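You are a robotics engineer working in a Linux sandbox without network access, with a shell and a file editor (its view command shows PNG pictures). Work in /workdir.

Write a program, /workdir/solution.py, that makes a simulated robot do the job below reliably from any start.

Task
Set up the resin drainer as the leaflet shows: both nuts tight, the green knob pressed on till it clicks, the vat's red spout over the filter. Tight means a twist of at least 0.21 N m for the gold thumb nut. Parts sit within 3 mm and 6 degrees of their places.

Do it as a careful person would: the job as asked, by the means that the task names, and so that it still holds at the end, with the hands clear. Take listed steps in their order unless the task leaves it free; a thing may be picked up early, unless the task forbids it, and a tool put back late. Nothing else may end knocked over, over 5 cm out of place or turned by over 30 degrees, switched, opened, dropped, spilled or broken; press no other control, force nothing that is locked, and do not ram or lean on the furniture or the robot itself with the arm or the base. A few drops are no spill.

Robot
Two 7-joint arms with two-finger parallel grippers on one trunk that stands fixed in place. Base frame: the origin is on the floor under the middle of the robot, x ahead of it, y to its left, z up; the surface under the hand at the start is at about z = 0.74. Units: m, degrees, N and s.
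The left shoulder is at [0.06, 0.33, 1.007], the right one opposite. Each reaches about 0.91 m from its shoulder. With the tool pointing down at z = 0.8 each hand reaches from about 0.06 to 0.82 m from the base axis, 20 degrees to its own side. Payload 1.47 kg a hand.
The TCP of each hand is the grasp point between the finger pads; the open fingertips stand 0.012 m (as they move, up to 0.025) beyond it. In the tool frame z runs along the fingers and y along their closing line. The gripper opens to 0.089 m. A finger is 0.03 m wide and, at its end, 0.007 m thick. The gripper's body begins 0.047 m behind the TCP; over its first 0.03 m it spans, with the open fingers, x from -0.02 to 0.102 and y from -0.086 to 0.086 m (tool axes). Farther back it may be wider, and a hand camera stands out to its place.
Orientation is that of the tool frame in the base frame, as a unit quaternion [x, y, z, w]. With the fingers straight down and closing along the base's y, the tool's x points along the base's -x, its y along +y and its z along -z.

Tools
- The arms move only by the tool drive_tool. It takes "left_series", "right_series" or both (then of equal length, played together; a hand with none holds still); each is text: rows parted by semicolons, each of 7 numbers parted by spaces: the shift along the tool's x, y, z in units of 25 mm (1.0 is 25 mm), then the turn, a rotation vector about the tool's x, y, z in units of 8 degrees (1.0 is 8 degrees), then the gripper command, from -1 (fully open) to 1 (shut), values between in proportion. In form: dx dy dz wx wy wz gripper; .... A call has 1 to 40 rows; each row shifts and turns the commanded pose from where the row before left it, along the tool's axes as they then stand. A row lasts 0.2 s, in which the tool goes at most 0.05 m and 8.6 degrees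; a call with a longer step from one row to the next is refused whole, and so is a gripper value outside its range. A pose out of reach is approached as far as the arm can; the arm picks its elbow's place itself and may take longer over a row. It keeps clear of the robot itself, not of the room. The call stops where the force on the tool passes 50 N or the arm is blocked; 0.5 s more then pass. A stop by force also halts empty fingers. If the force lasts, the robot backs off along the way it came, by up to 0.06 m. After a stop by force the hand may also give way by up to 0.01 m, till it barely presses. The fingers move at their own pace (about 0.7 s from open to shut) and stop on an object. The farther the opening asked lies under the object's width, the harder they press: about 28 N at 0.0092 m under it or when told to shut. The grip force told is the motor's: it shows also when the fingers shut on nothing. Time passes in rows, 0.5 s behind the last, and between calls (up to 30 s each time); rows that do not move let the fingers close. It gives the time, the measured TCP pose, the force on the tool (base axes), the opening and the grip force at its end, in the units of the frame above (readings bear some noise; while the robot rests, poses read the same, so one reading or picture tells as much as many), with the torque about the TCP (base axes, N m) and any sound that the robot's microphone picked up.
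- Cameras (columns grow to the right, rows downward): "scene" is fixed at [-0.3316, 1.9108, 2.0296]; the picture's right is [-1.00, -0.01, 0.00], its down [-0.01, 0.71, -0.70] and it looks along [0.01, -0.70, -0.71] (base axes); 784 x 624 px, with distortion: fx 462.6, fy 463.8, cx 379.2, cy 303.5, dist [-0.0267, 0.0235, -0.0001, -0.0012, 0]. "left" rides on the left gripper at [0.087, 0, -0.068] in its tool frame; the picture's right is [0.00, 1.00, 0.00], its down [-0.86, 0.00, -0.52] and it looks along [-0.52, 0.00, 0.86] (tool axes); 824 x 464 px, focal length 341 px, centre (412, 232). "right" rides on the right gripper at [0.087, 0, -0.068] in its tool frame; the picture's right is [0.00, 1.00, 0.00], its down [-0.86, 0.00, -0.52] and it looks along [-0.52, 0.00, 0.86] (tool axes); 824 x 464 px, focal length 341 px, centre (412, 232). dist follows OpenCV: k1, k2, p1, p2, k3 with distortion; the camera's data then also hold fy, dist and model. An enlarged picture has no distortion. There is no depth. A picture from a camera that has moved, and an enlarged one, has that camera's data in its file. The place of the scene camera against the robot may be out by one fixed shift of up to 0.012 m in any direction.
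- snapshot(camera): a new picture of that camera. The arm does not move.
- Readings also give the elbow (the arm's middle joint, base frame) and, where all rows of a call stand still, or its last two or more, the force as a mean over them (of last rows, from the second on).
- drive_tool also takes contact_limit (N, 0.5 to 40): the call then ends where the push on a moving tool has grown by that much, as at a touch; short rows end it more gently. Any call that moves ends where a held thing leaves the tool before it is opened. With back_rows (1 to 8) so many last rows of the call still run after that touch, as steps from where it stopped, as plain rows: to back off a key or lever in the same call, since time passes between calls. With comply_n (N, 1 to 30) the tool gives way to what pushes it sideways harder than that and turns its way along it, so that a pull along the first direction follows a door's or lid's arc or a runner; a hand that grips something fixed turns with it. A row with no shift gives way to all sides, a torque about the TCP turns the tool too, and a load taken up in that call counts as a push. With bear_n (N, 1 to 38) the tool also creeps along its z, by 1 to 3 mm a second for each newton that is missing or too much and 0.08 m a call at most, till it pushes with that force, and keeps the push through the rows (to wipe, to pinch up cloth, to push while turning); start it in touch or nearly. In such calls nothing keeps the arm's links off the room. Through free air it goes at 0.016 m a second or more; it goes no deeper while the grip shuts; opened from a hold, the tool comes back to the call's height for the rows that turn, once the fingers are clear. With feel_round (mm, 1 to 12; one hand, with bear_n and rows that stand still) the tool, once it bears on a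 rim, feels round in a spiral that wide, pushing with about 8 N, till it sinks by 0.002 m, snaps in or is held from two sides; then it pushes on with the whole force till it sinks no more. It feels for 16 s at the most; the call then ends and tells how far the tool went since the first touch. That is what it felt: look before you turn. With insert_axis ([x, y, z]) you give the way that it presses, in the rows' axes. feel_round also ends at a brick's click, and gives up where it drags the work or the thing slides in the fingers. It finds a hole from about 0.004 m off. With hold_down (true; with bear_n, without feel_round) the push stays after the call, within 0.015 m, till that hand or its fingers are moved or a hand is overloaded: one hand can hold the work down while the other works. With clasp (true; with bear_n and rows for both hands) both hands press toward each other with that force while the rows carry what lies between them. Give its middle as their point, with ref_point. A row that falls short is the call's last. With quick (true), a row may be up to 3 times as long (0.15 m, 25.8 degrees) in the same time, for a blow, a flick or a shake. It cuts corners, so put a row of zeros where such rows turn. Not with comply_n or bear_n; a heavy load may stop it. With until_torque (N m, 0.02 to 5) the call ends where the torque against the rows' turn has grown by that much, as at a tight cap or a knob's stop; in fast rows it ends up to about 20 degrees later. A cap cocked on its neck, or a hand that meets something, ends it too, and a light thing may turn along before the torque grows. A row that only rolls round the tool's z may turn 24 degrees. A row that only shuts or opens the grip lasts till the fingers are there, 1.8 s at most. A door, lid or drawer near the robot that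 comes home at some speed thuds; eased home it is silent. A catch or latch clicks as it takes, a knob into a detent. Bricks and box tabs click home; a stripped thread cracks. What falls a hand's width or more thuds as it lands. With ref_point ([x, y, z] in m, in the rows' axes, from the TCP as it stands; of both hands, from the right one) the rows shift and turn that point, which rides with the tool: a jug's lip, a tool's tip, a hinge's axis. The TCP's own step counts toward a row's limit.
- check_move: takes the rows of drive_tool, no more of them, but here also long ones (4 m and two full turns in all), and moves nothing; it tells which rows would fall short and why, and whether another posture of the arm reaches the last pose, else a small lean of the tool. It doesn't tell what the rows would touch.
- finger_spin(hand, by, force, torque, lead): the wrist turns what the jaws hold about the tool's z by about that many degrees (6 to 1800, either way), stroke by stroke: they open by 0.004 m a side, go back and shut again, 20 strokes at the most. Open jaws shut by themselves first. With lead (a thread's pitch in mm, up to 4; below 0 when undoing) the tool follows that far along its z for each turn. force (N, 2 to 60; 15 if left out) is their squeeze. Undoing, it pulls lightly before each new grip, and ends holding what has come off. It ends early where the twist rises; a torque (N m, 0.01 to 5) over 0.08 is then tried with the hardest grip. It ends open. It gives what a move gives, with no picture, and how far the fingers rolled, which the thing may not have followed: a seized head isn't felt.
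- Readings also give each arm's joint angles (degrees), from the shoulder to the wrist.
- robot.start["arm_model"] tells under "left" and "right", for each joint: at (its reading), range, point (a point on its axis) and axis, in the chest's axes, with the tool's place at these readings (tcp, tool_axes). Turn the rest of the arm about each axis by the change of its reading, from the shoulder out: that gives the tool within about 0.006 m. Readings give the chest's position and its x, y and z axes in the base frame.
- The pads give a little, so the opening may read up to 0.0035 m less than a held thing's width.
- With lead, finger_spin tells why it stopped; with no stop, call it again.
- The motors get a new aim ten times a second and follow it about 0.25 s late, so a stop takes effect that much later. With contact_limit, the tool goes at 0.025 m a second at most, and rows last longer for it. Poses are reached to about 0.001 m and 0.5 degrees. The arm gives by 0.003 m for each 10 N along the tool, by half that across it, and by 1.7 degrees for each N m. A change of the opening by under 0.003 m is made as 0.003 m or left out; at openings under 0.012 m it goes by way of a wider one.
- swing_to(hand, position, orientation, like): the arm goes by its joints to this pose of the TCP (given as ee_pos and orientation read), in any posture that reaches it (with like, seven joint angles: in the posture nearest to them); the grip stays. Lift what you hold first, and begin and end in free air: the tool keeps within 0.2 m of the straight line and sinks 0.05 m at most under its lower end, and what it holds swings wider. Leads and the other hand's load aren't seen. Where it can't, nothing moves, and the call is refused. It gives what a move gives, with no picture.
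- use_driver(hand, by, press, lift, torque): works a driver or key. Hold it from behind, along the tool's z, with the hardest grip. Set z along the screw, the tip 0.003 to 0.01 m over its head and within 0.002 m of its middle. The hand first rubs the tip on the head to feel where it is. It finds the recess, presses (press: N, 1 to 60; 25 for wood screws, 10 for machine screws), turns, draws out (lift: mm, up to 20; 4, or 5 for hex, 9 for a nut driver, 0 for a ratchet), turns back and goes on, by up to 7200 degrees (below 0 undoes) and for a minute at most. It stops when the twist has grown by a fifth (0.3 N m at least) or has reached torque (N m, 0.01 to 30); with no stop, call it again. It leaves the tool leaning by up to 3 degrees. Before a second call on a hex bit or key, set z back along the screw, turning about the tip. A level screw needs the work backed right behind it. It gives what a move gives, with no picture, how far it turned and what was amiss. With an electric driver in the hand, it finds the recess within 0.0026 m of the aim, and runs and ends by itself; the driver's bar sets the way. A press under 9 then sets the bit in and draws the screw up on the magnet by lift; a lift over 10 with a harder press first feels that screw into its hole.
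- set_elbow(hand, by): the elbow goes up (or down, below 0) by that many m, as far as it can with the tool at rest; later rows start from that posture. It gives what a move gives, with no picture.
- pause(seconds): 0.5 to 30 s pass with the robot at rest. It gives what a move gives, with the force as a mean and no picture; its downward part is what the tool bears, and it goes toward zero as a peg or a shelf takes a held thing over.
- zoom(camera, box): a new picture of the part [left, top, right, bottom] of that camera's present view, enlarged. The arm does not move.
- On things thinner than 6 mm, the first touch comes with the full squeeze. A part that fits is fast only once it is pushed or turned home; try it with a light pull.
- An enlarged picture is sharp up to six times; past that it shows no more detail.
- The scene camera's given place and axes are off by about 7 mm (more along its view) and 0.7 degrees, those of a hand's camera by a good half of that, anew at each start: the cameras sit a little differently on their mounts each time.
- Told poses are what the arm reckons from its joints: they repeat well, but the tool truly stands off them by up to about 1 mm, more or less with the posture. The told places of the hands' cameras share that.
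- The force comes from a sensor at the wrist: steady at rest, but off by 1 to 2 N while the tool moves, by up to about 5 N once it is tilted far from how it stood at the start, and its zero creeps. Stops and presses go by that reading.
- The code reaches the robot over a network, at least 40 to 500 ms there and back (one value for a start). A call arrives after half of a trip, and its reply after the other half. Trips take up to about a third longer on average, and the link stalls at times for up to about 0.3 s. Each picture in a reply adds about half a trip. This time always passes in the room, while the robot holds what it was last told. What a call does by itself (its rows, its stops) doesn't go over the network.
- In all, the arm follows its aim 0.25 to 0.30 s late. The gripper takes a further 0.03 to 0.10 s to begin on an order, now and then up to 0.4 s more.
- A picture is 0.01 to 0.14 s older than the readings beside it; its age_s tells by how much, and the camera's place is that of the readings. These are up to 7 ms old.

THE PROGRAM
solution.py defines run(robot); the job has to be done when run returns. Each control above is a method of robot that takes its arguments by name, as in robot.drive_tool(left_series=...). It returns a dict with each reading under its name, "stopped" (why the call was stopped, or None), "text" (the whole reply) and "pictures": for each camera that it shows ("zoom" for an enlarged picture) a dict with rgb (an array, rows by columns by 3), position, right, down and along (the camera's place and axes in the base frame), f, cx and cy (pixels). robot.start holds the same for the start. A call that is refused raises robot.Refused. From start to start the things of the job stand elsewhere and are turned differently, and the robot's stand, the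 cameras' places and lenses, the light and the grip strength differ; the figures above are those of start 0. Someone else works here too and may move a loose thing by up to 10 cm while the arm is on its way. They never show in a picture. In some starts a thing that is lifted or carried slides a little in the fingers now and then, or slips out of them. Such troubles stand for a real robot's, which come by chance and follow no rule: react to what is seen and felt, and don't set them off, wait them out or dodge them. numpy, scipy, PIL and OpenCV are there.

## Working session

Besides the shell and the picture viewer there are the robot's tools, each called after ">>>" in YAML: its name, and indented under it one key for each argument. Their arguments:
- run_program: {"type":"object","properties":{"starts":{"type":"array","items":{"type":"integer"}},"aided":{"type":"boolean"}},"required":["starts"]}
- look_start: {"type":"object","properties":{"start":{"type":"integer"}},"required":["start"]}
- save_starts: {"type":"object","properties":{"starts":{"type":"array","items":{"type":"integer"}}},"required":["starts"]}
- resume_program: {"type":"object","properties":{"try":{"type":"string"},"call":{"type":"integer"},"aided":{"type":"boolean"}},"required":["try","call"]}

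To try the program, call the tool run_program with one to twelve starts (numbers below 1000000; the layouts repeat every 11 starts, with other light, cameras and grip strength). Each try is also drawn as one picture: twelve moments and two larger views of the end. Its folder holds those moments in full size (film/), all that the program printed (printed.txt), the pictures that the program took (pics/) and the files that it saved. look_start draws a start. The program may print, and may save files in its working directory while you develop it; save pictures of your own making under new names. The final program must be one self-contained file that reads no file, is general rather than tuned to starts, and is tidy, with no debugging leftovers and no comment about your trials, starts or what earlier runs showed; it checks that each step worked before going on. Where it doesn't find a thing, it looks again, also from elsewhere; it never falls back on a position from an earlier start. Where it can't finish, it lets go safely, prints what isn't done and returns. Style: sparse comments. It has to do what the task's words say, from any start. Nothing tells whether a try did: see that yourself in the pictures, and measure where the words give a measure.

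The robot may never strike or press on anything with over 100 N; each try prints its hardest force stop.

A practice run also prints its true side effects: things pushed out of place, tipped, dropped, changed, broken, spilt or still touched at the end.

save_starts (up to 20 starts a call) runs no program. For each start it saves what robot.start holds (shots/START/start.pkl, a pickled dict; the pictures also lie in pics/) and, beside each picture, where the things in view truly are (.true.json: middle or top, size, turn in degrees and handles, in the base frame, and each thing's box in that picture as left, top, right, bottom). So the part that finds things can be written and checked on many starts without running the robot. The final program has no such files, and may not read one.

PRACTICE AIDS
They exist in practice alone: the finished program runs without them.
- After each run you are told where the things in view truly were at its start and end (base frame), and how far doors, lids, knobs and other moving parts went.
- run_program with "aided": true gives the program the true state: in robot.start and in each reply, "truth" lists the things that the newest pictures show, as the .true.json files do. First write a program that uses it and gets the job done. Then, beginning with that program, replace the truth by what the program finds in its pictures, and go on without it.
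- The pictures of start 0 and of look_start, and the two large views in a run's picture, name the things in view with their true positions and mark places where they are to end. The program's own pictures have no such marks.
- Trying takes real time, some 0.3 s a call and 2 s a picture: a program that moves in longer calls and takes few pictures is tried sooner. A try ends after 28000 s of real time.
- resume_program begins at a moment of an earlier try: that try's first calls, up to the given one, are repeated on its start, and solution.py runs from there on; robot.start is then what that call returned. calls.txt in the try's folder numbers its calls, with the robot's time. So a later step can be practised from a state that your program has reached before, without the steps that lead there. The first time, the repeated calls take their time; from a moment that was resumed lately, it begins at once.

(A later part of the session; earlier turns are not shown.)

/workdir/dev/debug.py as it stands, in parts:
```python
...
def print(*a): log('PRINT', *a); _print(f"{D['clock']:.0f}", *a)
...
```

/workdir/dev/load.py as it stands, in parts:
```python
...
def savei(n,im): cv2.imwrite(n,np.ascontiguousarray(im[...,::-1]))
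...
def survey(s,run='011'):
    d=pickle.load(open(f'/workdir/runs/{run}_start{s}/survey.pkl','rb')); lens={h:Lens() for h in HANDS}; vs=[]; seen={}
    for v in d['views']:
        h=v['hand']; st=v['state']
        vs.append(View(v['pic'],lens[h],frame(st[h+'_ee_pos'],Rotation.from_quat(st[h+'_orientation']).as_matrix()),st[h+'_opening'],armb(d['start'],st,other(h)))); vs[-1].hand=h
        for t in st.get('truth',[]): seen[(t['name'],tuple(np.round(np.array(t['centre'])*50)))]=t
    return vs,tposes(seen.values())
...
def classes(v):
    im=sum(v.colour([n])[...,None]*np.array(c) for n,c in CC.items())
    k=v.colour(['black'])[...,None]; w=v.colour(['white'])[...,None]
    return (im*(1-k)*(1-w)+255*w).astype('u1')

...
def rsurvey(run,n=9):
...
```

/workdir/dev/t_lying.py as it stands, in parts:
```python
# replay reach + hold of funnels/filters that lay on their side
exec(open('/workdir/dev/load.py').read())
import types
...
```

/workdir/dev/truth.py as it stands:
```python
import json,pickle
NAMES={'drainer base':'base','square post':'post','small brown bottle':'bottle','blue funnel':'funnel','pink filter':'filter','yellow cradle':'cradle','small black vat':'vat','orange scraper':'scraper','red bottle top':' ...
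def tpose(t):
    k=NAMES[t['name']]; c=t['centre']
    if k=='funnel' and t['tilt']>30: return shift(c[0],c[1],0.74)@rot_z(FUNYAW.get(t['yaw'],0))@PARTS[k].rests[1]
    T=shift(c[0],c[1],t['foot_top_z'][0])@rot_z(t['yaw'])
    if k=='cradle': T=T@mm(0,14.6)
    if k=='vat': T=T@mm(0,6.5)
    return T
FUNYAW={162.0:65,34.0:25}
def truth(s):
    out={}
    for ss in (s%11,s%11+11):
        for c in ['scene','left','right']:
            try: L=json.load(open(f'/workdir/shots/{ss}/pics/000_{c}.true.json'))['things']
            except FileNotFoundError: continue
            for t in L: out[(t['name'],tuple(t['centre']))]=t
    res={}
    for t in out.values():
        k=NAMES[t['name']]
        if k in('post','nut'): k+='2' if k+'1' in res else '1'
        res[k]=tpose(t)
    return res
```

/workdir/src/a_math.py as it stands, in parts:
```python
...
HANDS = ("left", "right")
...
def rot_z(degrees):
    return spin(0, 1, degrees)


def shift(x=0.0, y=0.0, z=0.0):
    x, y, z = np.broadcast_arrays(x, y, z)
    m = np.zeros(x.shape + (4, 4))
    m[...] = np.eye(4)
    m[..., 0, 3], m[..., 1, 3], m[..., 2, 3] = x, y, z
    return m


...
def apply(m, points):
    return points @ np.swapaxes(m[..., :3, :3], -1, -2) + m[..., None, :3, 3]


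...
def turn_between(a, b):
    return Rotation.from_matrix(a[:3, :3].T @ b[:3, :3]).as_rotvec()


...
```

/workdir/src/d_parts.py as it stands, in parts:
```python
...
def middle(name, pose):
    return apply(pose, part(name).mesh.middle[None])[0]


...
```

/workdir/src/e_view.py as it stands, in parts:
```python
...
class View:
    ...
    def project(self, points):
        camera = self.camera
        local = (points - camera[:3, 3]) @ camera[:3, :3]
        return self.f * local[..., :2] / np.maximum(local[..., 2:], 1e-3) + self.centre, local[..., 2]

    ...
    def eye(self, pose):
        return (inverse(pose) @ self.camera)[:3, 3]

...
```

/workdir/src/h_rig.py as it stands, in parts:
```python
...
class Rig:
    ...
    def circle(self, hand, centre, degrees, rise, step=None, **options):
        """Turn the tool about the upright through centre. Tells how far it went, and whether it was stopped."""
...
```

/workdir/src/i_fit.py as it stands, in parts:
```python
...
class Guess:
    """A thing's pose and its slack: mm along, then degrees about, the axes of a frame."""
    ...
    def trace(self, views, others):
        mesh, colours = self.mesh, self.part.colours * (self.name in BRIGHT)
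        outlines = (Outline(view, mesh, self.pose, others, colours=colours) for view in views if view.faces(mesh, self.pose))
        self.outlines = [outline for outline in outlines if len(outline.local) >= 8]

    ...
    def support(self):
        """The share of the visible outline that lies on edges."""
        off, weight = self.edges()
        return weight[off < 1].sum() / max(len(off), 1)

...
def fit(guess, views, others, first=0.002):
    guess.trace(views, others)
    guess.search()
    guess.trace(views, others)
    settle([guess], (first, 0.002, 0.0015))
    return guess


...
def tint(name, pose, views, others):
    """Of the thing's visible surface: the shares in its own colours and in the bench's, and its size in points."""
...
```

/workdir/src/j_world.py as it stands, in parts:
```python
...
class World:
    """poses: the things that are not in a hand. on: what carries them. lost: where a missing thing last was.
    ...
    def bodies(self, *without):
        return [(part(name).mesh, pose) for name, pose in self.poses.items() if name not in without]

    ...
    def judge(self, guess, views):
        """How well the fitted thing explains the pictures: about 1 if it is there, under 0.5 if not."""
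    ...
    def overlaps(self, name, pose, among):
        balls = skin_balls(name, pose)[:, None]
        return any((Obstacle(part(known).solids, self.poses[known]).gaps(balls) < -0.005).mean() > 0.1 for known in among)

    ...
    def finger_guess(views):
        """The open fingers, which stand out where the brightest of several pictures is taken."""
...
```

View /tmp/m.png

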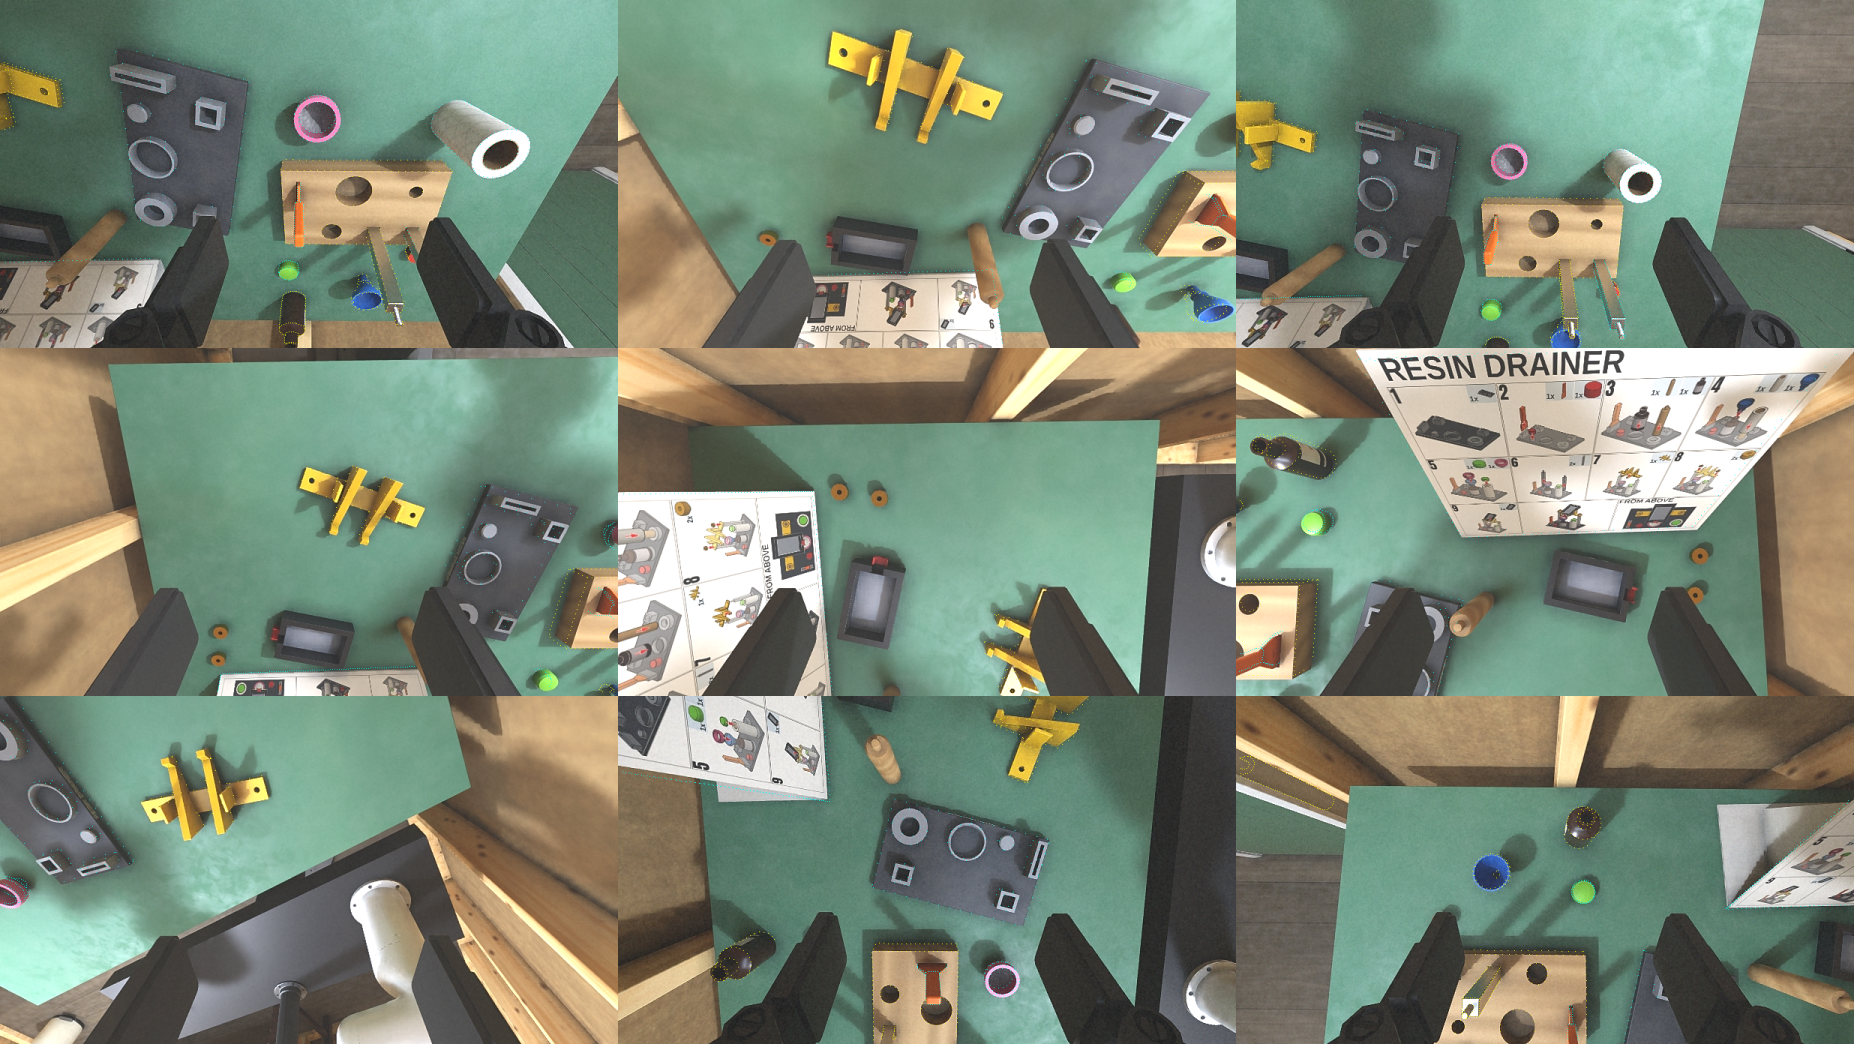

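```bash
cd /workdir && cat src/d_parts.py | sed -n 1,265p
```

```text
# ---------------------------------------------------------------- the kit

def box(dx, dy, low, high, at=(0, 0), corner=0.0, under=np.eye(4)):
    """A solid to keep clear of: (pose, half sizes and corner radius)."""
    return (under @ shift(at[0] / 1000, at[1] / 1000, (low + high) / 2000),
            np.array([dx / 2, dy / 2, (high - low) / 2, corner]) / 1000)


def drum(radius, low, high, at=(0, 0)):
    return box(2 * radius, 2 * radius, low, high, at, radius)


def mm(x=0.0, y=0.0, z=0.0):
    return shift(x / 1000, y / 1000, z / 1000)


class Grip:
    """A way to hold a part: the tool's pose in the part's frame once the fingers are shut on it."""

    def __init__(self, width, low, tilt, cost=0.0, at=np.eye(4), beyond=18.0):
        self.width, self.tilt = width / 1000, tilt
        self.wide, self.loose = min(self.width + 0.016, WIDEST), min(self.width + 0.01, WIDEST)
        self.cost = cost + abs(tilt) / 30 + max(tilt, 0) / 90
        sin = np.sin(np.radians(tilt))
        tips = mm(beyond * sin, 0, low + 15 * abs(sin)) @ hand_down(0, tilt)
        self.pose = at @ tips @ shift(0, 0, -fingertip(self.width))


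def grips(width, low, tilts, cost=0.0, **place):
    return [Grip(width, low, tilt, cost, **place) for tilt in tilts]


def shallow(width, low, cost=1.0, **place):
    """Grips that reach only just past the axis, for a part that lies on its side or stands far off."""
    return grips(width, low, (45, -45, 55, -55, 65, -65), cost, beyond=3, **place)


def flat(width, low, reach, cost):
    """Grips for a thin part that lies on its side: the leading corner of the fingers gets so far past its axis."""
    return [Grip(width, low, s * tilt, cost, beyond=(reach - 15 * np.cos(np.radians(tilt))) / np.sin(np.radians(tilt)))
            for tilt in (45, 65, 90) for s in (1, -1)]


def from_below(width, top):
    """The same for a part that lies on its head."""
    return shallow(width, 2, 2.0, at=mm(z=top) @ rot_x(180))


def all_round(width, z, at=np.eye(4)):
    """Grips from any side that reach just past a point on the axis, for a part that lies askew."""
    return [Grip(width, -6, 0, 4.5, at @ mm(z=z) @ rot_y(turn)) for turn in range(0, 360, 20)]


class Part:
    """symmetry: how many turns about z look alike. rests: its poses on the bench, upright first."""

    def __init__(self, colours, pieces, solids, symmetry=1, holds=(), rests=()):
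        mesh = (Mesh if solids else Wire)(*pieces)
        self.colours, self.mesh, self.solids = colours, mesh, solids
        self.symmetry, self.grips = symmetry, list(holds)
        self.round = symmetry > 4
        self.rests = [np.eye(4)]
        for turn in rests:
            x, y, _ = turn[:3, :3] @ mesh.middle
            self.rests.append(shift(-x, -y, -(mesh.points @ turn[2, :3]).min()) @ turn)
        self.skin, self.facing = mesh.scatter(160)


def hole(radius, z, at):
    return lathe((radius + 0.5, z), (radius, z), (radius, z - 3), at=at)


def socket(dx, dy, inner_x, inner_y, top, at):
    return stack((0, 0, 14), (dx, dy, 14), (dx, dy, top), (inner_x, inner_y, top), (inner_x, inner_y, 14), at=at)


def ring(outer, inner, top, at):
    return lathe((0, 14), (outer, 14), (outer, top), (inner, top), (inner, 14), at=at)


SLOT, PEG, BOTTLE_RING, SPINDLE_RING = (-118, -40), (-66, -56), (0, -40), (100, -40)
SOCKETS = ((-92, 40), (92, 40))
BLOCK_HOLES = ((-85, 45), (-20, 45))
RAMP = mm(0, -60.0, 9.4) @ rot_x(25)
TUBE = lathe((17.4, 0), (28.8, 0), (28.8, 110), (17.4, 110), (17.4, 0))
ROUND = 24
BRIGHT = ("cap", "scraper", "funnel", "filter", "knob", "cradle")
TILTS = (0, 15, -15, 30, -30, 45, -45, -55, 65, -65, -78, 90, -90)
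MILD, STEEP = TILTS[:7], (65, -65, 90, -90)
ON_SIDE, HEAD_DOWN = rot_y(-90), rot_y(180)

PARTS = {
    "base": Part(
        ("grey", "black"),
        [stack((0, 0, 0), (280, 160, 0), (280, 160, 11.5), (279.3, 159.3, 12.8), (277.5, 157.5, 13.7), (275, 155, 14),
               (0, 0, 14)),
         socket(16, 62, 4.7, 51.3, 41.6, SLOT), lathe((0, 14), (13, 14), (13, 22.8), (0, 22.8), at=PEG),
         ring(32, 29, 26, BOTTLE_RING), ring(30.1, 16.3, 30, SPINDLE_RING),
         *[socket(32, 32, 20.7, 20.7, 35.6, at) for at in SOCKETS]],
        [box(280, 160, 0, 14), box(16, 62, 12, 42, SLOT), drum(13, 12, 23, PEG), drum(32, 12, 26, BOTTLE_RING),
         drum(30, 12, 30, SPINDLE_RING), *[box(32, 32, 12, 36, at) for at in SOCKETS]]),
    "block": Part(
        ("wood", "cream"),
        [brick(250, 150, 0, 34), hole(28, 34, (15, -38)), hole(10.4, 34, (-80, -38)), hole(17, 34, (45, 45))],
        [box(250, 150, 0, 34)]),
    "scraper": Part(
        ("orange", "red"),
        [stack((0, 0, 0), (4, 49.5, 0), (4, 49.5, 36.6), (4, 20.6, 56.3), (0, 0, 56.3)),
         bar((0, 0, 0, 56.3), (9.4, 18.2, 1, 56.3), (12.4, 21.2, 2.5, 58.3), (12.4, 21.2, 2.5, 121.8),
             (10.9, 19.7, 2, 123.2), (8.4, 17.2, 1, 123.8), (0, 0, 0, 123.8))],
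        [box(4, 50, 0, 54), box(12, 21, 54, 124)], 2,
        grips(12.6, 84, TILTS, at=rot_z(90)) + grips(21.2, 84, MILD, 1.5)
        + flat(21.2, 64, 3.3, 1.5) + flat(21.2, 88, 1.5, 3)
        + all_round(21.2, 90) + all_round(12.6, 90, rot_z(90)), [ON_SIDE]),
    "cap": Part(
        ("red", "pink"), [lathe((0, 16), (14.2, 16), (14.2, 0), (16.5, 0), (16.5, 18.2), (0, 18.2))],
        [drum(16.5, 0, 18.2)], ROUND,
        grips(33, 3.5, TILTS) + shallow(33, 2) + from_below(33, 18.2) + all_round(33, 9), [ON_SIDE, HEAD_DOWN]),
    "spindle": Part(
        ("wood",), [lathe((0, 0), (16, 0), (16, 127.8), (13.1, 132), (6, 132), (6, 140.6), (4.5, 143), (0, 143))],
        [drum(16, 0, 132), drum(6, 132, 143)], ROUND,
        grips(32, 88, TILTS, beyond=12) + shallow(32, 72) + grips(32, 58, STEEP, 1, beyond=7) + all_round(32, 50),
        [ON_SIDE]),
    "bottle": Part(
        ("black", "white"), [lathe((0, 0), (27.1, 0), (27.1, 69.6), (13.6, 79.8), (13.6, 100), (10.1, 100), (10.1, 60))],
        [drum(27, 0, 72), drum(20, 72, 78), drum(13.5, 78, 100)], ROUND,
        grips(54, 42, TILTS) + grips(27, 82, TILTS, 0.8) + shallow(27, 81) + all_round(54, 35), [ON_SIDE]),
    "funnel": Part(
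        ("blue",),
        [lathe((7.4, 9), (7.4, 0), (9.4, 0), (9.4, 17.8), (15, 17.8), (15, 20.9), (11.7, 20.9), (30, 45), (30, 55),
               (27.6, 55), (27.6, 46), (7.4, 20.5), (7.4, 9))],
        [drum(9, 0, 18), drum(15, 18, 27), drum(21, 27, 34), drum(26, 34, 40), drum(30, 40, 55)], ROUND,
        grips(60, 38, TILTS) + shallow(60, 33) + grips(30, -10, (65, -65), 1, beyond=5)
        + from_below(60, 55) + all_round(60, 50), [mm(z=-1.2) @ rot_y(-65), HEAD_DOWN, ON_SIDE]),
    "roll": Part(
        ("white",), [TUBE], [drum(29, 0, 110)], ROUND,
        grips(58, 72, TILTS) + grips(58, 42, STEEP, 1) + shallow(58, 72) + all_round(58, 45), [ON_SIDE]),
    "knob": Part(
        ("lime",), [lathe((0, 11), (6.2, 11), (6.2, 0), (21, 0), (21, 10.8), (19, 16), (10, 18), (0, 18.7))],
        [drum(21, 0, 18)], ROUND,
        grips(42, 3, TILTS) + shallow(42, 2) + from_below(42, 18.7) + all_round(42, 6), [HEAD_DOWN, ON_SIDE]),
    "filter": Part(
        ("pink",),
        [lathe((0, 0), (10, 0), (24, 18), (27, 18), (27, 27), (30.1, 27), (30.1, 38.2), (24.2, 38.2), (24.2, 18.5),
               (0, 5))],
        [drum(18, 0, 10), drum(27, 10, 27), drum(30, 27, 38)], ROUND,
        grips(60, 29, TILTS) + shallow(60, 24) + from_below(60, 38.2) + all_round(60, 32.5),
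        [rot_y(-47), HEAD_DOWN, ON_SIDE]),
    "post": Part(
        ("wood", "grey", "black"),
        [brick(19.4, 19.4, 0, 161.7), lathe((0, 161.7), (3.8, 161.7), (3.8, 181), (3, 183), (0, 183), sides=18)],
        [box(20, 20, 0, 162), drum(4, 162, 184)], 4,
        grips(20, 126, TILTS, beyond=7) + flat(20, 85, 6.7, 1) + all_round(20, 70)
        + [grip for low in (-5, 35, 135) for grip in flat(20, low, 4, 4)], [ON_SIDE]),
    "cradle": Part(
        ("yellow",),
        [brick(214, 36, 0, 7.6)] + [piece for s in (1, -1) for piece in (
            hole(4.7, 7.6, (s * 92, 0)), brick(4.8, 26.8, 7.6, 55, (s * 49.5, 0)),
            slab([(-60, 0), (45, 0), (45, 58.3), (-60, 9.4)], s * 28.5, 13),
            slab([(-74, 0), (-60, 0), (-60, 9.4), (-65.9, 22), (-74, 18.7)], s * 28.5, 13))],
        [box(214, 36, 0, 8)] + [solid for s in (1, -1) for solid in (
            box(5, 27, 0, 55, (s * 49.5, 0)), box(13, 14, 0, 22, (s * 28.5, -67)),
            box(13, 35, 0, 25, (s * 28.5, -42.5)), box(13, 35, 0, 42, (s * 28.5, -7.5)),
            box(13, 35, 0, 58, (s * 28.5, 27.5)))], 1,
        [grip for s in (1, -1) for width, low, x, y, cost in (
            (70, 14, 0, 32, 0), (70, 4, 0, -35, 1), (13, 22, 28.5, 32, 1.5), (13, 22, -28.5, 32, 1.5))
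         for grip in grips(width, low, -s * np.sign(y) * np.array([0, 15, 30, 45, 55]), cost,
                           at=mm(x, y) @ rot_z(90 * s), beyond=0)]
        + [grip for yaw in (0, 180) for grip in grips(36, 2.5, (0,), 1.0, at=rot_z(yaw))]),
    "nut": Part(
        ("wood", "yellow", "orange"), [lathe((4, 0), (8.4, 0), (8.4, 4.6), (13.8, 4.6), (13.8, 14.5), (4, 14.5), (4, 0))],
        [drum(14, 0, 14.5)], ROUND,
        grips(27.3, 5, TILTS) + shallow(27.3, 2) + from_below(27.3, 14.5) + all_round(27.3, 9.5), [ON_SIDE, HEAD_DOWN]),
    "vat": Part(
        ("black", "grey"),
        [stack((0, 0, 0), (91.8, 140, 0), (91.8, 140, 27.7), (68.2, 116.2, 27.7), (68.2, 116.2, 3.3), (0, 0, 3.3)),
         brick(26, 13, 15, 17.6, (0, -76.5))],
        [box(92, 140, 0, 3.3), box(26, 13, 12, 22, (0, -76.5))]
        + [solid for s in (1, -1) for solid in (box(12, 140, 0, 27, (s * 40, 0)), box(92, 12, 0, 27, (0, s * 64)))], 1,
        [grip for yaw in (0, 180) for grip in grips(12, 7, MILD, 0.5, at=mm(0, 64) @ rot_z(yaw), beyond=12)]
        + [grip for yaw in (90, 270) for s in (1, -1) for y, cost in ((30, 0.2), (0, 0), (-30, 0.2)) for grip in grips(
            12, 7, (0, 25, -25, 45, -45, 55, -55), cost, at=mm(s * 40, y) @ rot_z(yaw), beyond=0)],
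        [HEAD_DOWN]),
    "leaflet": Part(
        ("white",), [slab([(-100, 2), (-98, 2), (50, 260), (48, 260)], 0, 421)],
        [box(430, 20, 0, 308, under=mm(0, -97) @ rot_x(-29.5)), box(430, 200, 0, 25), box(430, 130, 0, 140, (0, 35))]),
    "fingers": Part(
        ("black",),
        [np.array(line) * [1, s, 1] for s in (1, -1) for line in (
            [(-14.4, 44.45, -25), (-14.4, 44.45, 10.9), (13, 44.45, 10.9)],
            [(14.25, 47, 11.4), (14.25, 52.4, 11.4), (14.25, 52.4, 0)], [(12.2, 55.2, -4), (12.2, 55.2, -23)])], []),
}


class Seat:
    """A part's place on its parent, how deep it goes in (mm), and its play there (mm and degrees)."""

    def __init__(self, parent, at, depth, play):
        self.parent, self.at, self.depth, self.play = parent, at, depth / 1000, play


SEATS = {
    "cap": Seat("base", mm(*PEG, 14), 9, (1, 1, 0.5, 0.5, 0.5, 0)),
    "scraper": Seat("base", mm(*SLOT, 14), 28, (0.5, 0.7, 0.5, 1.5, 1.5, 1)),
    "bottle": Seat("base", mm(*BOTTLE_RING, 14), 12, (1, 1, 0, 0, 0, 0)),
    "spindle": Seat("base", mm(*SPINDLE_RING, 14), 16, (0.4, 0.4, 0, 0.6, 0.6, 0)),
    "funnel": Seat("bottle", mm(z=82), 18, (1, 1, 0.3, 0.7, 0.7, 0)),
    "roll": Seat("spindle", mm(z=16), 127, (1, 1, 0.3, 0.4, 0.4, 0)),
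    "filter": Seat("funnel", mm(z=28), 27, (0.7, 0.7, 0.3, 0.7, 0.7, 0)),
    "knob": Seat("spindle", mm(z=132.2), 11, (1, 1, 0.5, 0, 0, 0)),
    "post1": Seat("base", mm(*SOCKETS[0], 14), 22, (0.3, 0.3, 0, 0.8, 0.8, 1.2)),
    "post2": Seat("base", mm(*SOCKETS[1], 14), 22, (0.3, 0.3, 0, 0.8, 0.8, 1.2)),
    "cradle": Seat("base", mm(0, 40, 176), 21, (2, 2, 0.5, 0.8, 0.3, 1.2)),
    "nut1": Seat("cradle", mm(-92, 0, 7.7), 14, (1, 1, 0.5, 0, 0, 0)),
    "nut2": Seat("cradle", mm(92, 0, 7.7), 14, (1, 1, 0.5, 0, 0, 0)),
    "vat": Seat("cradle", RAMP @ mm(0, 70, 0), 25, (1, 2, 0.4, 0.4, 0.4, 1)),
}
STUD, THREAD, LEAD, SPOUT = np.array([0, 0, 0.183]), 0.008, 0.00125, np.array([0, -0.0765, 0.018])


def kind(name):
    return name.rstrip("12")


def part(name):
    return PARTS[kind(name)]


@functools.cache
def squashed_roll(width):
    return Mesh(TUBE * [1, min(1.0, width / 57.6), 1])


def alike(name, pose):
    """All poses of the thing that come to the same."""
    count = part(name).symmetry
    return pose @ rot_z(np.arange(count) * 360 / count)


def alike_within(name, a, b, distance):
    """Whether two poses of the thing differ by less than distance at every point."""
    skin = part(name).skin
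    return np.linalg.norm(apply(alike(name, a), skin) - apply(b, skin), axis=2).max(1).min() < distance


def flipped(name, pose):
    """The pose with the thing's body in the same place, but the other way round."""
    body = part(name).solids[0][0]
    return pose @ body @ rot_x(180) @ inverse(body)


def middle(name, pose):
    return apply(pose, part(name).mesh.middle[None])[0]


def span(name, pose):
    """The heights of the thing's lowest and highest points."""
    heights = apply(pose, part(name).mesh.points)[:, 2]
    return heights.min(), heights.max()


def skin_balls(name, pose):
    return np.column_stack([apply(pose, part(name).skin), np.full(len(part(name).skin), 0.002)])
```

```bash
cd /workdir && cat > /tmp/s59b.py <<'E'
exec(open('/workdir/dev/load.py').read())
run=sys.argv[1]
vs=rsurvey(run)[:9]
for v in vs[:2]: print(v.hand,np.exp(v.lens.green))
w=World(); w.survey(vs)
print(w.low,w.high,[np.r_[v.lens.mount[:3, 3] * 1000, np.degrees(turn_between(np.eye(4), v.lens.mount))].round(1).tolist() for v in vs[:2]])
for n,p in (('vat',shift(.698,-.252,.74)@rot_z(-13)),('vat',shift(.698,-.252,.74)@rot_z(167)),('nut1',shift(.681,-.428,.74)),('nut2',shift(.747,-.44,.74)),('spindle',shift(.67,-.064,.74))):
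    g=fit(Guess(n,p,(6,6,0,0,0,4)),vs,w.bodies(n),0.004)
    print(n,middle(n,g.pose),round(g.support(),2),np.round(tint(n,g.pose,vs,w.bodies(n)),2),round(w.judge(g,vs),2),'overlap',w.overlaps(n,p,[k for k in w.poses if k!=n]))
    for v in vs:
        g2=Guess(n,g.pose,(0,)*6); g2.trace([v],w.bodies(n))
        if g2.outlines:
            s=g2.support(); g3=fit(Guess(n,g.pose,(6,6,0,0,0,4)),[v],w.bodies(n),0.004)
            print('    ',vs.index(v),v.hand,round(s,2),np.round(tint(n,g.pose,[v],w.bodies(n)),2),'alone',round(g3.support(),2),(middle(n,g3.pose)-middle(n,p))*1000)
ims=[classes(v) for v in vs[:9]]
savei('/tmp/m.png',cv2.resize(np.vstack([np.hstack(ims[i:i+3]) for i in (0,3,6)]),None,fx=.5,fy=.5,interpolation=cv2.INTER_AREA))
E
OMP_NUM_THREADS=1 python3 /tmp/s59b.py 031_59
```

```text
left [67.375 91.72  81.017]
right [ 87.449 115.225  97.228]
[ 0.195 -0.56 ] [1.01  0.895] [[-6.6, 2.7, -1.7, -0.0, -0.2, -0.5], [2.5, -1.9, 8.2, 0.2, -0.2, 0.2]]
vat [ 0.697 -0.254  0.754] 0.48 [  0.96   0.02 371.  ] 0.66 overlap False
     0 left 0.83 [ 0.96  0.01 58.  ] alone 0.83 [0.652 4.376 0.   ]
     1 right 0.15 [ 0.98  0.02 67.  ] alone 0.88 [4.954 7.36  0.   ]
     2 left 0.7 [ 0.9   0.04 49.  ] alone 0.69 [1.933 4.39  0.   ]
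     3 right 0.45 [ 0.97  0.04 67.  ] alone 0.88 [4.011 9.609 0.   ]
     4 right 0.31 [ 0.96  0.01 50.  ] alone 0.8 [-0.236  9.743  0.   ]
     5 right 0.48 [ 0.99  0.   48.  ] alone 0.79 [-1.54   4.116  0.   ]
     7 left 0.8 [0.89 0.18 8.  ] alone 0.81 [1.164 4.154 0.   ]
     8 left 0.84 [ 0.99  0.01 24.  ] alone 0.82 [0.576 5.636 0.   ]
vat [ 0.701 -0.241  0.754] 0.44 [  0.95   0.03 375.  ] 0.46 overlap False
     0 left 0.74 [ 0.94  0.01 57.  ] alone 0.73 [0.705 4.412 0.   ]
     1 right 0.19 [ 0.96  0.04 66.  ] alone 0.84 [4.872 7.44  0.   ]
     2 left 0.62 [ 0.88  0.02 53.  ] alone 0.62 [1.898 4.413 0.   ]
     3 right 0.53 [ 0.96  0.05 66.  ] alone 0.84 [3.935 9.914 0.   ]
     4 right 0.23 [ 0.99  0.   48.  ] alone 0.79 [-0.25   9.829  0.   ]
     5 right 0.39 [ 0.95  0.04 50.  ] alone 0.73 [-1.608  4.26   0.   ]
     7 left 0.44 [ 0.83  0.28 10.  ] alone 0.44 [1.225 4.195 0.   ]
     8 left 0.65 [ 0.99  0.01 25.  ] alone 0.63 [0.656 5.648 0.   ]
nut1 [ 0.684 -0.427  0.747] 0.59 [  0.74   0.16 153.  ] 0.67 overlap False
     1 right 0.61 [ 0.72  0.19 43.  ] alone 1.0 [ 3.729 -2.458  0.   ]
     3 right 0.94 [ 0.79  0.11 66.  ] alone 0.94 [3.279 1.323 0.   ]
     4 right 0.32 [ 0.75  0.14 34.  ] alone 1.0 [-1.313  0.7    0.   ]
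     5 right 0.21 [ 0.48  0.43 10.  ] alone 0.0 [3.149 0.912 0.   ]
nut2 [ 0.748 -0.439  0.747] 0.59 [  0.7    0.23 164.  ] 0.6 overlap False
     3 right 0.45 [ 0.67  0.23 67.  ] alone 0.94 [4.782 2.169 0.   ]
     4 right 1.0 [ 0.94  0.   38.  ] alone 0.88 [0.257 1.351 0.   ]
     5 right 0.27 [ 0.57  0.38 59.  ] alone 0.81 [-1.364 -4.814  0.   ]
spindle [ 0.67  -0.066  0.811] 0.66 [  0.85   0.04 268.  ] 0.82 overlap False
     0 left 0.9 [ 0.97  0.01 57.  ] alone 0.89 [ 0.552 -2.696  0.   ]
     1 right 0.21 [ 0.78  0.06 59.  ] alone 0.91 [4.915 3.086 0.   ]
     2 left 0.85 [ 0.93  0.   58.  ] alone 0.89 [ 1.198 -2.648  0.   ]
     3 right 0.02 [ 0.07  0.59 12.  ] alone 1.0 [3.334 5.748 0.   ]
     4 right 0.26 [ 0.29  0.05 12.  ] alone 1.0 [-2.282  6.405  0.   ]
     5 right 0.48 [ 0.95  0.   10.  ] alone 0.9 [-3.887  0.011  0.   ]
     7 left 0.78 [0.99 0.   8.  ] alone 0.84 [ 0.539 -2.378  0.   ]
     8 left 0.91 [ 0.96  0.   52.  ] alone 0.93 [-0.218 -1.414  0.   ]
```

```bash
cd /workdir && cat > /tmp/s59c.py <<'E'
exec(open('/workdir/dev/load.py').read())
run=sys.argv[1]
vs=rsurvey(run)[:9]
ims=[]
def ms(l): return np.r_[l.mount[:3, 3] * 1000, np.degrees(turn_between(np.eye(4), l.mount))].round(1).tolist()
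for h in HANDS:
    g=World.finger_guess([v for v in vs if v.hand==h]); v=g.outlines[0].view
    print(h,ms(v.lens),g.support())
    im=cv2.resize(v.rgb[250:],None,fx=2,fy=2)
    for u in (v.project(apply(g.pose,g.outlines[0].local))[0]-[0,250]+.5)*2-.5: cv2.circle(im,(int(round(u[0])),int(round(u[1]))),1,(255,0,0),-1)
    ims.append(im)
savei('/tmp/m.png',np.vstack(ims))
E
OMP_NUM_THREADS=1 python3 /tmp/s59c.py 031_59; grep -a "< survey" runs/0[23]*/log.txt | sed 's/.*runs.//; s/log.txt:.*survey//' | cut -c1-170
```

```text
left [-6.6, 2.6, -1.3, 0.0, -0.0, -0.0] 1.0
right [1.7, 1.1, 2.4, 0.0, -0.0, -0.0] 0.5714101021729626
024_start11/ ([], [[-4.2, 0.4, -0.7, -0.1, -0.2, -0.0], [-0.9, 2.0, 4.6, 0.1, 0.3, 0.0]], array([ 0.21, -0.65]), array([1.01, 0.59])) [19s]
024_start12/ (['funnel'], [[0.2, 0.4, 3.8, -0.2, -0.2, 0.0], [-0.2, 0.7, 3.1, -0.3, -0.0, -0.2]], array([ 0.21, -0.7 ]), array([1.01, 0.6 ])) [23s]
024_start13/ ([], [[1.4, -2.0, -6.7, -0.2, 0.4, -0.2], [-3.3, -2.3, 0.6, -0.4, -0.3, -0.2]], array([ 0.21, -0.6 ]), array([1.01, 0.89])) [21s]
024_start14/ ([], [[0.7, 0.7, 2.4, -0.1, 0.4, 0.4], [2.7, -3.0, 1.5, -0.2, 0.1, 0.3]], array([ 0.22, -0.65]), array([1.01, 0.6 ])) [22s]
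024_start15/ ([], [[-1.6, 3.4, -0.6, -0.1, -0.2, 0.0], [2.4, -0.4, 3.6, 0.2, -0.2, -0.1]], array([ 0.21, -0.55]), array([1.01, 0.68])) [21s]
024_start16/ ([], [[2.2, -2.4, -1.1, 0.1, -0.1, -0.2], [-0.5, -2.4, -5.9, 0.1, -0.1, -0.3]], array([ 0.21, -0.55]), array([1.01, 0.68])) [20s]
024_start17/ ([], [[-0.2, 3.7, 5.3, -0.0, 0.2, 0.1], [0.0, -0.3, 5.6, 0.4, 0.2, 0.2]], array([ 0.21, -0.55]), array([1.01, 0.68])) [25s]
024_start18/ (['funnel'], [[-1.7, -7.2, 3.1, 0.2, -0.0, 0.2], [-1.0, -2.2, 2.6, -0.1, 0.0, 0.1]], array([ 0.21, -0.65]), array([1.01, 0.59])) [21s]
024_start19/ ([], [[-3.8, -4.1, 0.4, -0.6, 0.0, 0.5], [1.6, 2.5, 0.4, -0.3, 0.1, -0.4]], array([ 0.21, -0.75]), array([1.01, 0.48])) [21s]
024_start20/ ([], [[1.3, -0.3, 0.4, -0.1, 0.3, 0.2], [2.1, 1.0, 3.4, -0.1, -0.2, 0.2]], array([ 0.21, -0.7 ]), array([1.01, 0.6 ])) [19s]
024_start21/ ([], [[-2.6, 2.8, -6.1, -0.2, 0.2, -0.1], [0.7, -1.5, 2.8, 0.1, 0.2, -0.1]], array([ 0.21, -0.55]), array([1.01, 0.68])) [28s]
025_start22/ ([], [[-1.6, -1.0, 3.5, 0.2, 0.2, 0.2], [1.6, -1.5, 5.0, -0.3, -0.0, 0.0]], array([ 0.21, -0.65]), array([1.01, 0.59])) [19s]
025_start23/ (['funnel'], [[-1.4, 2.6, 5.1, -0.2, -0.1, 0.3], [0.8, -0.7, 5.1, -0.0, 0.2, -0.3]], array([ 0.21, -0.71]), array([1.01, 0.54])) [18s]
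025_start24/ ([], [[-2.4, 0.9, 2.9, 0.2, 0.1, -0.0], [-2.0, -1.0, 1.3, 0.3, 0.2, 0.6]], array([ 0.2, -0.6]), array([1.  , 0.63])) [18s]
025_start25/ ([], [[-2.5, 1.4, 4.5, 0.1, -0.0, 0.6], [-1.9, 0.7, -1.0, -0.2, 0.4, -0.0]], array([ 0.21, -0.66]), array([1.01, 0.89])) [20s]
025_start26/ ([], [[-3.2, -3.6, -5.9, -0.3, 0.1, 0.3], [-2.7, 3.1, 3.3, 0.2, -0.1, -0.4]], array([ 0.21, -0.55]), array([1.01, 0.89])) [18s]
025_start27/ ([], [[2.6, -2.9, -5.5, -0.2, -0.2, 0.3], [0.6, -1.8, 3.3, -0.2, -0.0, -0.1]], array([ 0.21, -0.55]), array([1.01, 0.68])) [16s]
025_start28/ ([], [[2.0, 0.1, 1.7, -0.2, 0.2, 0.3], [1.2, -2.3, -4.2, -0.3, 0.2, -0.4]], array([ 0.21, -0.55]), array([1.01, 0.68])) [18s]
025_start29/ (['funnel'], [[-0.8, -0.3, 1.5, 0.0, 0.5, 0.0], [-1.3, 3.5, -3.4, -0.1, 0.3, -0.3]], array([ 0.22, -0.65]), array([1.01, 0.59])) [19s]
025_start30/ ([], [[-1.2, -1.8, -0.0, -0.1, 0.2, 0.4], [0.2, 0.8, 0.4, 0.2, -0.1, -0.3]], array([ 0.21, -0.75]), array([1.01, 0.48])) [16s]
025_start31/ ([], [[0.6, 2.2, 1.1, 0.1, 0.1, -0.1], [-0.6, 1.6, -1.3, -0.0, 0.1, -0.0]], array([ 0.21, -0.7 ]), array([1.01, 0.53])) [16s]
025_start32/ ([], [[0.3, -0.9, -0.1, 0.1, 0.2, -0.0], [-4.1, -2.9, -8.1, -0.2, 0.3, 0.1]], array([ 0.21, -0.55]), array([1.01, 0.68])) [20s]
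026_start27/ ([], [[2.6, -3.0, -5.6, -0.2, -0.2, 0.3], [0.6, -1.6, 3.1, -0.2, -0.0, -0.1]], array([ 0.21, -0.55]), array([1.01, 0.68])) [16s]
026_start33/ ([], [[-2.5, 1.2, 1.5, -0.2, 0.2, 0.2], [1.0, 6.0, 1.0, -0.2, -0.1, 0.4]], array([ 0.21, -0.65]), array([1.01, 0.59])) [17s]
026_start34/ (['funnel'], [[-3.1, 2.9, -0.0, -0.1, 0.4, -0.1], [2.0, 2.4, -0.1, -0.4, -0.1, -0.3]], array([ 0.21, -0.7 ]), array([1.01, 0.54])) [19s]
026_start35/ ([], [[3.1, 0.9, -2.0, -0.3, 0.0, 0.2], [1.5, -2.7, -6.9, 0.2, -0.2, 0.6]], array([ 0.2, -0.6]), array([1.01, 0.64])) [17s]
026_start36/ ([], [[3.8, -0.7, -1.6, -0.3, -0.2, -0.1], [0.8, 2.4, -0.4, 0.3, 0.2, 0.1]], array([ 0.21, -0.65]), array([1.01, 0.59])) [20s]
026_start37/ ([], [[0.4, 3.7, -2.4, -0.4, -0.1, 0.0], [1.0, -2.3, 0.0, 0.2, -0.3, 0.2]], array([ 0.21, -0.55]), array([1.01, 0.68])) [18s]
027_start38/ ([], [[0.8, -1.3, 2.1, 0.0, -0.1, 0.1], [0.2, -1.4, -1.4, 0.4, -0.2, 0.3]], array([ 0.21, -0.55]), array([1.01, 0.89])) [17s]
027_start39/ ([], [[-0.7, -2.5, -0.7, -0.1, -0.1, 0.5], [1.7, -1.4, 9.3, 0.1, -0.2, -0.2]], array([ 0.21, -0.55]), array([1.01, 0.68])) [16s]
027_start40/ (['funnel'], [[-0.6, 1.5, 7.1, 0.3, 0.0, -0.2], [0.7, 0.0, -4.2, -0.3, 0.3, -0.0]], array([ 0.21, -0.66]), array([1.01, 0.59])) [17s]
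027_start41/ ([], [[-1.0, -2.3, -6.9, 0.2, 0.1, 0.2], [-0.7, -0.6, -3.9, -0.4, -0.1, 0.2]], array([ 0.21, -0.75]), array([1.01, 0.48])) [18s]
027_start42/ ([], [[-4.7, -1.4, -0.6, 0.0, -0.1, -0.3], [-1.9, 3.3, 9.9, -0.1, -0.4, 0.3]], array([ 0.21, -0.7 ]), array([1.  , 0.54])) [16s]
027_start43/ ([], [[-7.2, -4.1, -4.0, -0.1, -0.0, -0.1], [0.4, -3.7, -0.4, 0.2, -0.1, 0.0]], array([ 0.21, -0.55]), array([1.01, 0.68])) [15s]
028_start41/ ([], [[-0.9, -2.2, -6.9, 0.2, 0.2, 0.2], [-0.8, -0.4, -4.3, -0.3, -0.1, 0.1]], array([ 0.21, -0.75]), array([1.01, 0.48])) [18s]
028_start43/ ([], [[-7.0, -4.1, -3.8, -0.1, -0.1, -0.0], [0.4, -3.5, -0.5, 0.3, -0.1, 0.0]], array([ 0.21, -0.55]), array([1.01, 0.68])) [15s]
028_start44/ ([], [[-3.7, -1.2, 9.7, 0.1, -0.1, 0.0], [2.0, 0.2, -10.2, -0.1, -0.2, -0.3]], array([ 0.21, -0.66]), array([1.01, 0.59])) [18s]
028_start45/ (['funnel', 'scraper'], [[0.2, 1.0, 7.7, 0.3, -0.2, 0.0], [-2.7, -1.9, -2.0, -0.1, -0.2, -0.3]], array([ 0.21, -0.7 ]), array([1.01, 0.6 ])) [24s]
028_start46/ ([], [[-1.1, -0.5, 1.4, 0.1, 0.2, -0.0], [1.5, -1.0, 1.4, -0.3, -0.1, 0.2]], array([ 0.21, -0.6 ]), array([1.01, 0.63])) [19s]
028_start47/ ([], [[-0.5, -0.5, -1.8, 0.2, -0.0, 0.3], [-0.9, -3.3, 6.9, -0.2, -0.6, 0.3]], array([ 0.21, -0.65]), array([1.01, 0.59])) [18s]
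029_start48/ ([], [[3.3, -2.0, -3.6, 0.1, 0.0, -0.1], [-0.4, -0.4, 1.4, 0.0, -0.4, 0.4]], array([ 0.2 , -0.55]), array([1.01, 0.68])) [19s]
029_start49/ ([], [[0.1, -1.9, -0.8, 0.2, -0.1, 0.5], [-2.4, 0.2, -3.1, -0.2, 0.0, -0.3]], array([ 0.21, -0.55]), array([1.01, 0.68])) [18s]
029_start50/ ([], [[3.0, 3.6, -5.3, -0.1, -0.1, 0.3], [2.9, -2.5, 0.0, -0.2, 0.2, 0.4]], array([ 0.21, -0.55]), array([1.01, 0.68])) [18s]
029_start51/ (['funnel'], [[-1.8, -0.9, -6.9, 0.1, -0.0, 0.2], [0.7, 3.0, 0.9, 0.5, 0.1, -0.1]], array([ 0.21, -0.66]), array([1.01, 0.59])) [19s]
029_start52/ ([], [[0.6, -1.4, -3.3, -0.4, 0.0, -0.1], [-0.3, 4.5, 2.8, -0.1, -0.2, 0.2]], array([ 0.21, -0.74]), array([1.01, 0.48])) [18s]
029_start53/ ([], [[5.9, -0.4, -0.4, -0.1, -0.0, 0.0], [-6.0, 1.0, -7.9, 0.3, 0.0, 0.4]], array([ 0.2, -0.7]), array([1.  , 0.54])) [18s]
029_start54/ ([], [[1.9, -0.8, 1.3, -0.0, -0.1, 0.0], [-0.9, -2.5, 1.1, -0.0, 0.3, 0.1]], array([ 0.21, -0.55]), array([1.01, 0.68])) [19s]
029_start55/ ([], [[2.6, 2.6, 0.5, -0.1, -0.1, 0.1], [-1.0, -0.6, 2.0, 0.2, 0.0, 0.0]], array([ 0.21, -0.65]), array([1.01, 0.59])) [16s]
029_start56/ (['funnel'], [[-1.6, 0.3, 4.6, -0.2, 0.3, -0.0], [4.2, 0.5, 0.8, 0.2, 0.0, -0.2]], array([ 0.21, -0.7 ]), array([1.01, 0.54])) [19s]
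029_start57/ ([], [[0.3, 1.1, -2.0, -0.1, 0.1, -0.5], [1.3, 1.0, 5.7, -0.5, -0.2, 0.1]], array([ 0.21, -0.6 ]), array([1.01, 0.89])) [18s]
029_start58/ (['nut2'], [[-0.7, -4.4, 2.0, 0.1, -0.2, -0.1], [0.3, -2.5, 1.6, -0.3, -0.8, -0.1]], array([ 0.21, -0.65]), array([1.  , 0.59])) [31s]
030_start53/ ([], [[5.9, -0.4, -0.4, -0.1, -0.0, -0.0], [-6.1, 0.8, -7.9, 0.2, 0.0, 0.4]], array([ 0.2, -0.7]), array([1.  , 0.54])) [15s]
030_start56/ (['funnel'], [[-1.6, 0.2, 4.5, -0.2, 0.3, -0.0], [4.0, 0.6, 0.6, 0.2, 0.0, -0.2]], array([ 0.21, -0.7 ]), array([1.01, 0.54])) [18s]
031_start59/ (['nut1', 'nut2', 'vat'], [[-6.1, 2.4, -2.0, -0.0, -0.2, -0.4], [2.4, 1.6, 4.8, 0.5, 0.1, 0.1]], array([ 0.2 , -0.56]), array([1.01, 0.89])) [29s]
031_start60/ ([], [[4.6, -3.7, -9.7, 0.0, 0.1, -0.4], [0.8, -3.1, 6.0, -0.4, -0.3, 0.2]], array([ 0.21, -0.55]), array([1.01, 0.89])) [21s]
031_start61/ ([], [[1.2, 0.0, -0.5, 0.1, 0.1, -0.1], [5.1, 1.2, 0.7, -0.3, 0.0, 0.2]], array([ 0.21, -0.55]), array([1.01, 0.68])) [18s]
031_start62/ (['bottle', 'cap', 'funnel', 'knob'], [[1.2, 1.6, -3.4, 0.2, -0.1, 0.2], [-2.0, 0.8, -2.9, -0.1, 0.2, 0.1]], array([ 0.21, -0.66]), array([1.  , 0.59])) [30s
031_start63/ ([], [[1.2, 3.3, -4.1, -0.7, 0.1, 0.1], [0.4, 0.6, -3.6, -0.2, 0.5, -0.0]], array([ 0.21, -0.76]), array([1.01, 0.48])) [19s]
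031_start64/ ([], [[-2.7, 0.9, -5.3, -0.2, 0.3, -0.1], [-4.9, -2.3, 0.6, -0.3, 0.2, 0.6]], array([ 0.21, -0.71]), array([1.01, 0.59])) [18s]
```

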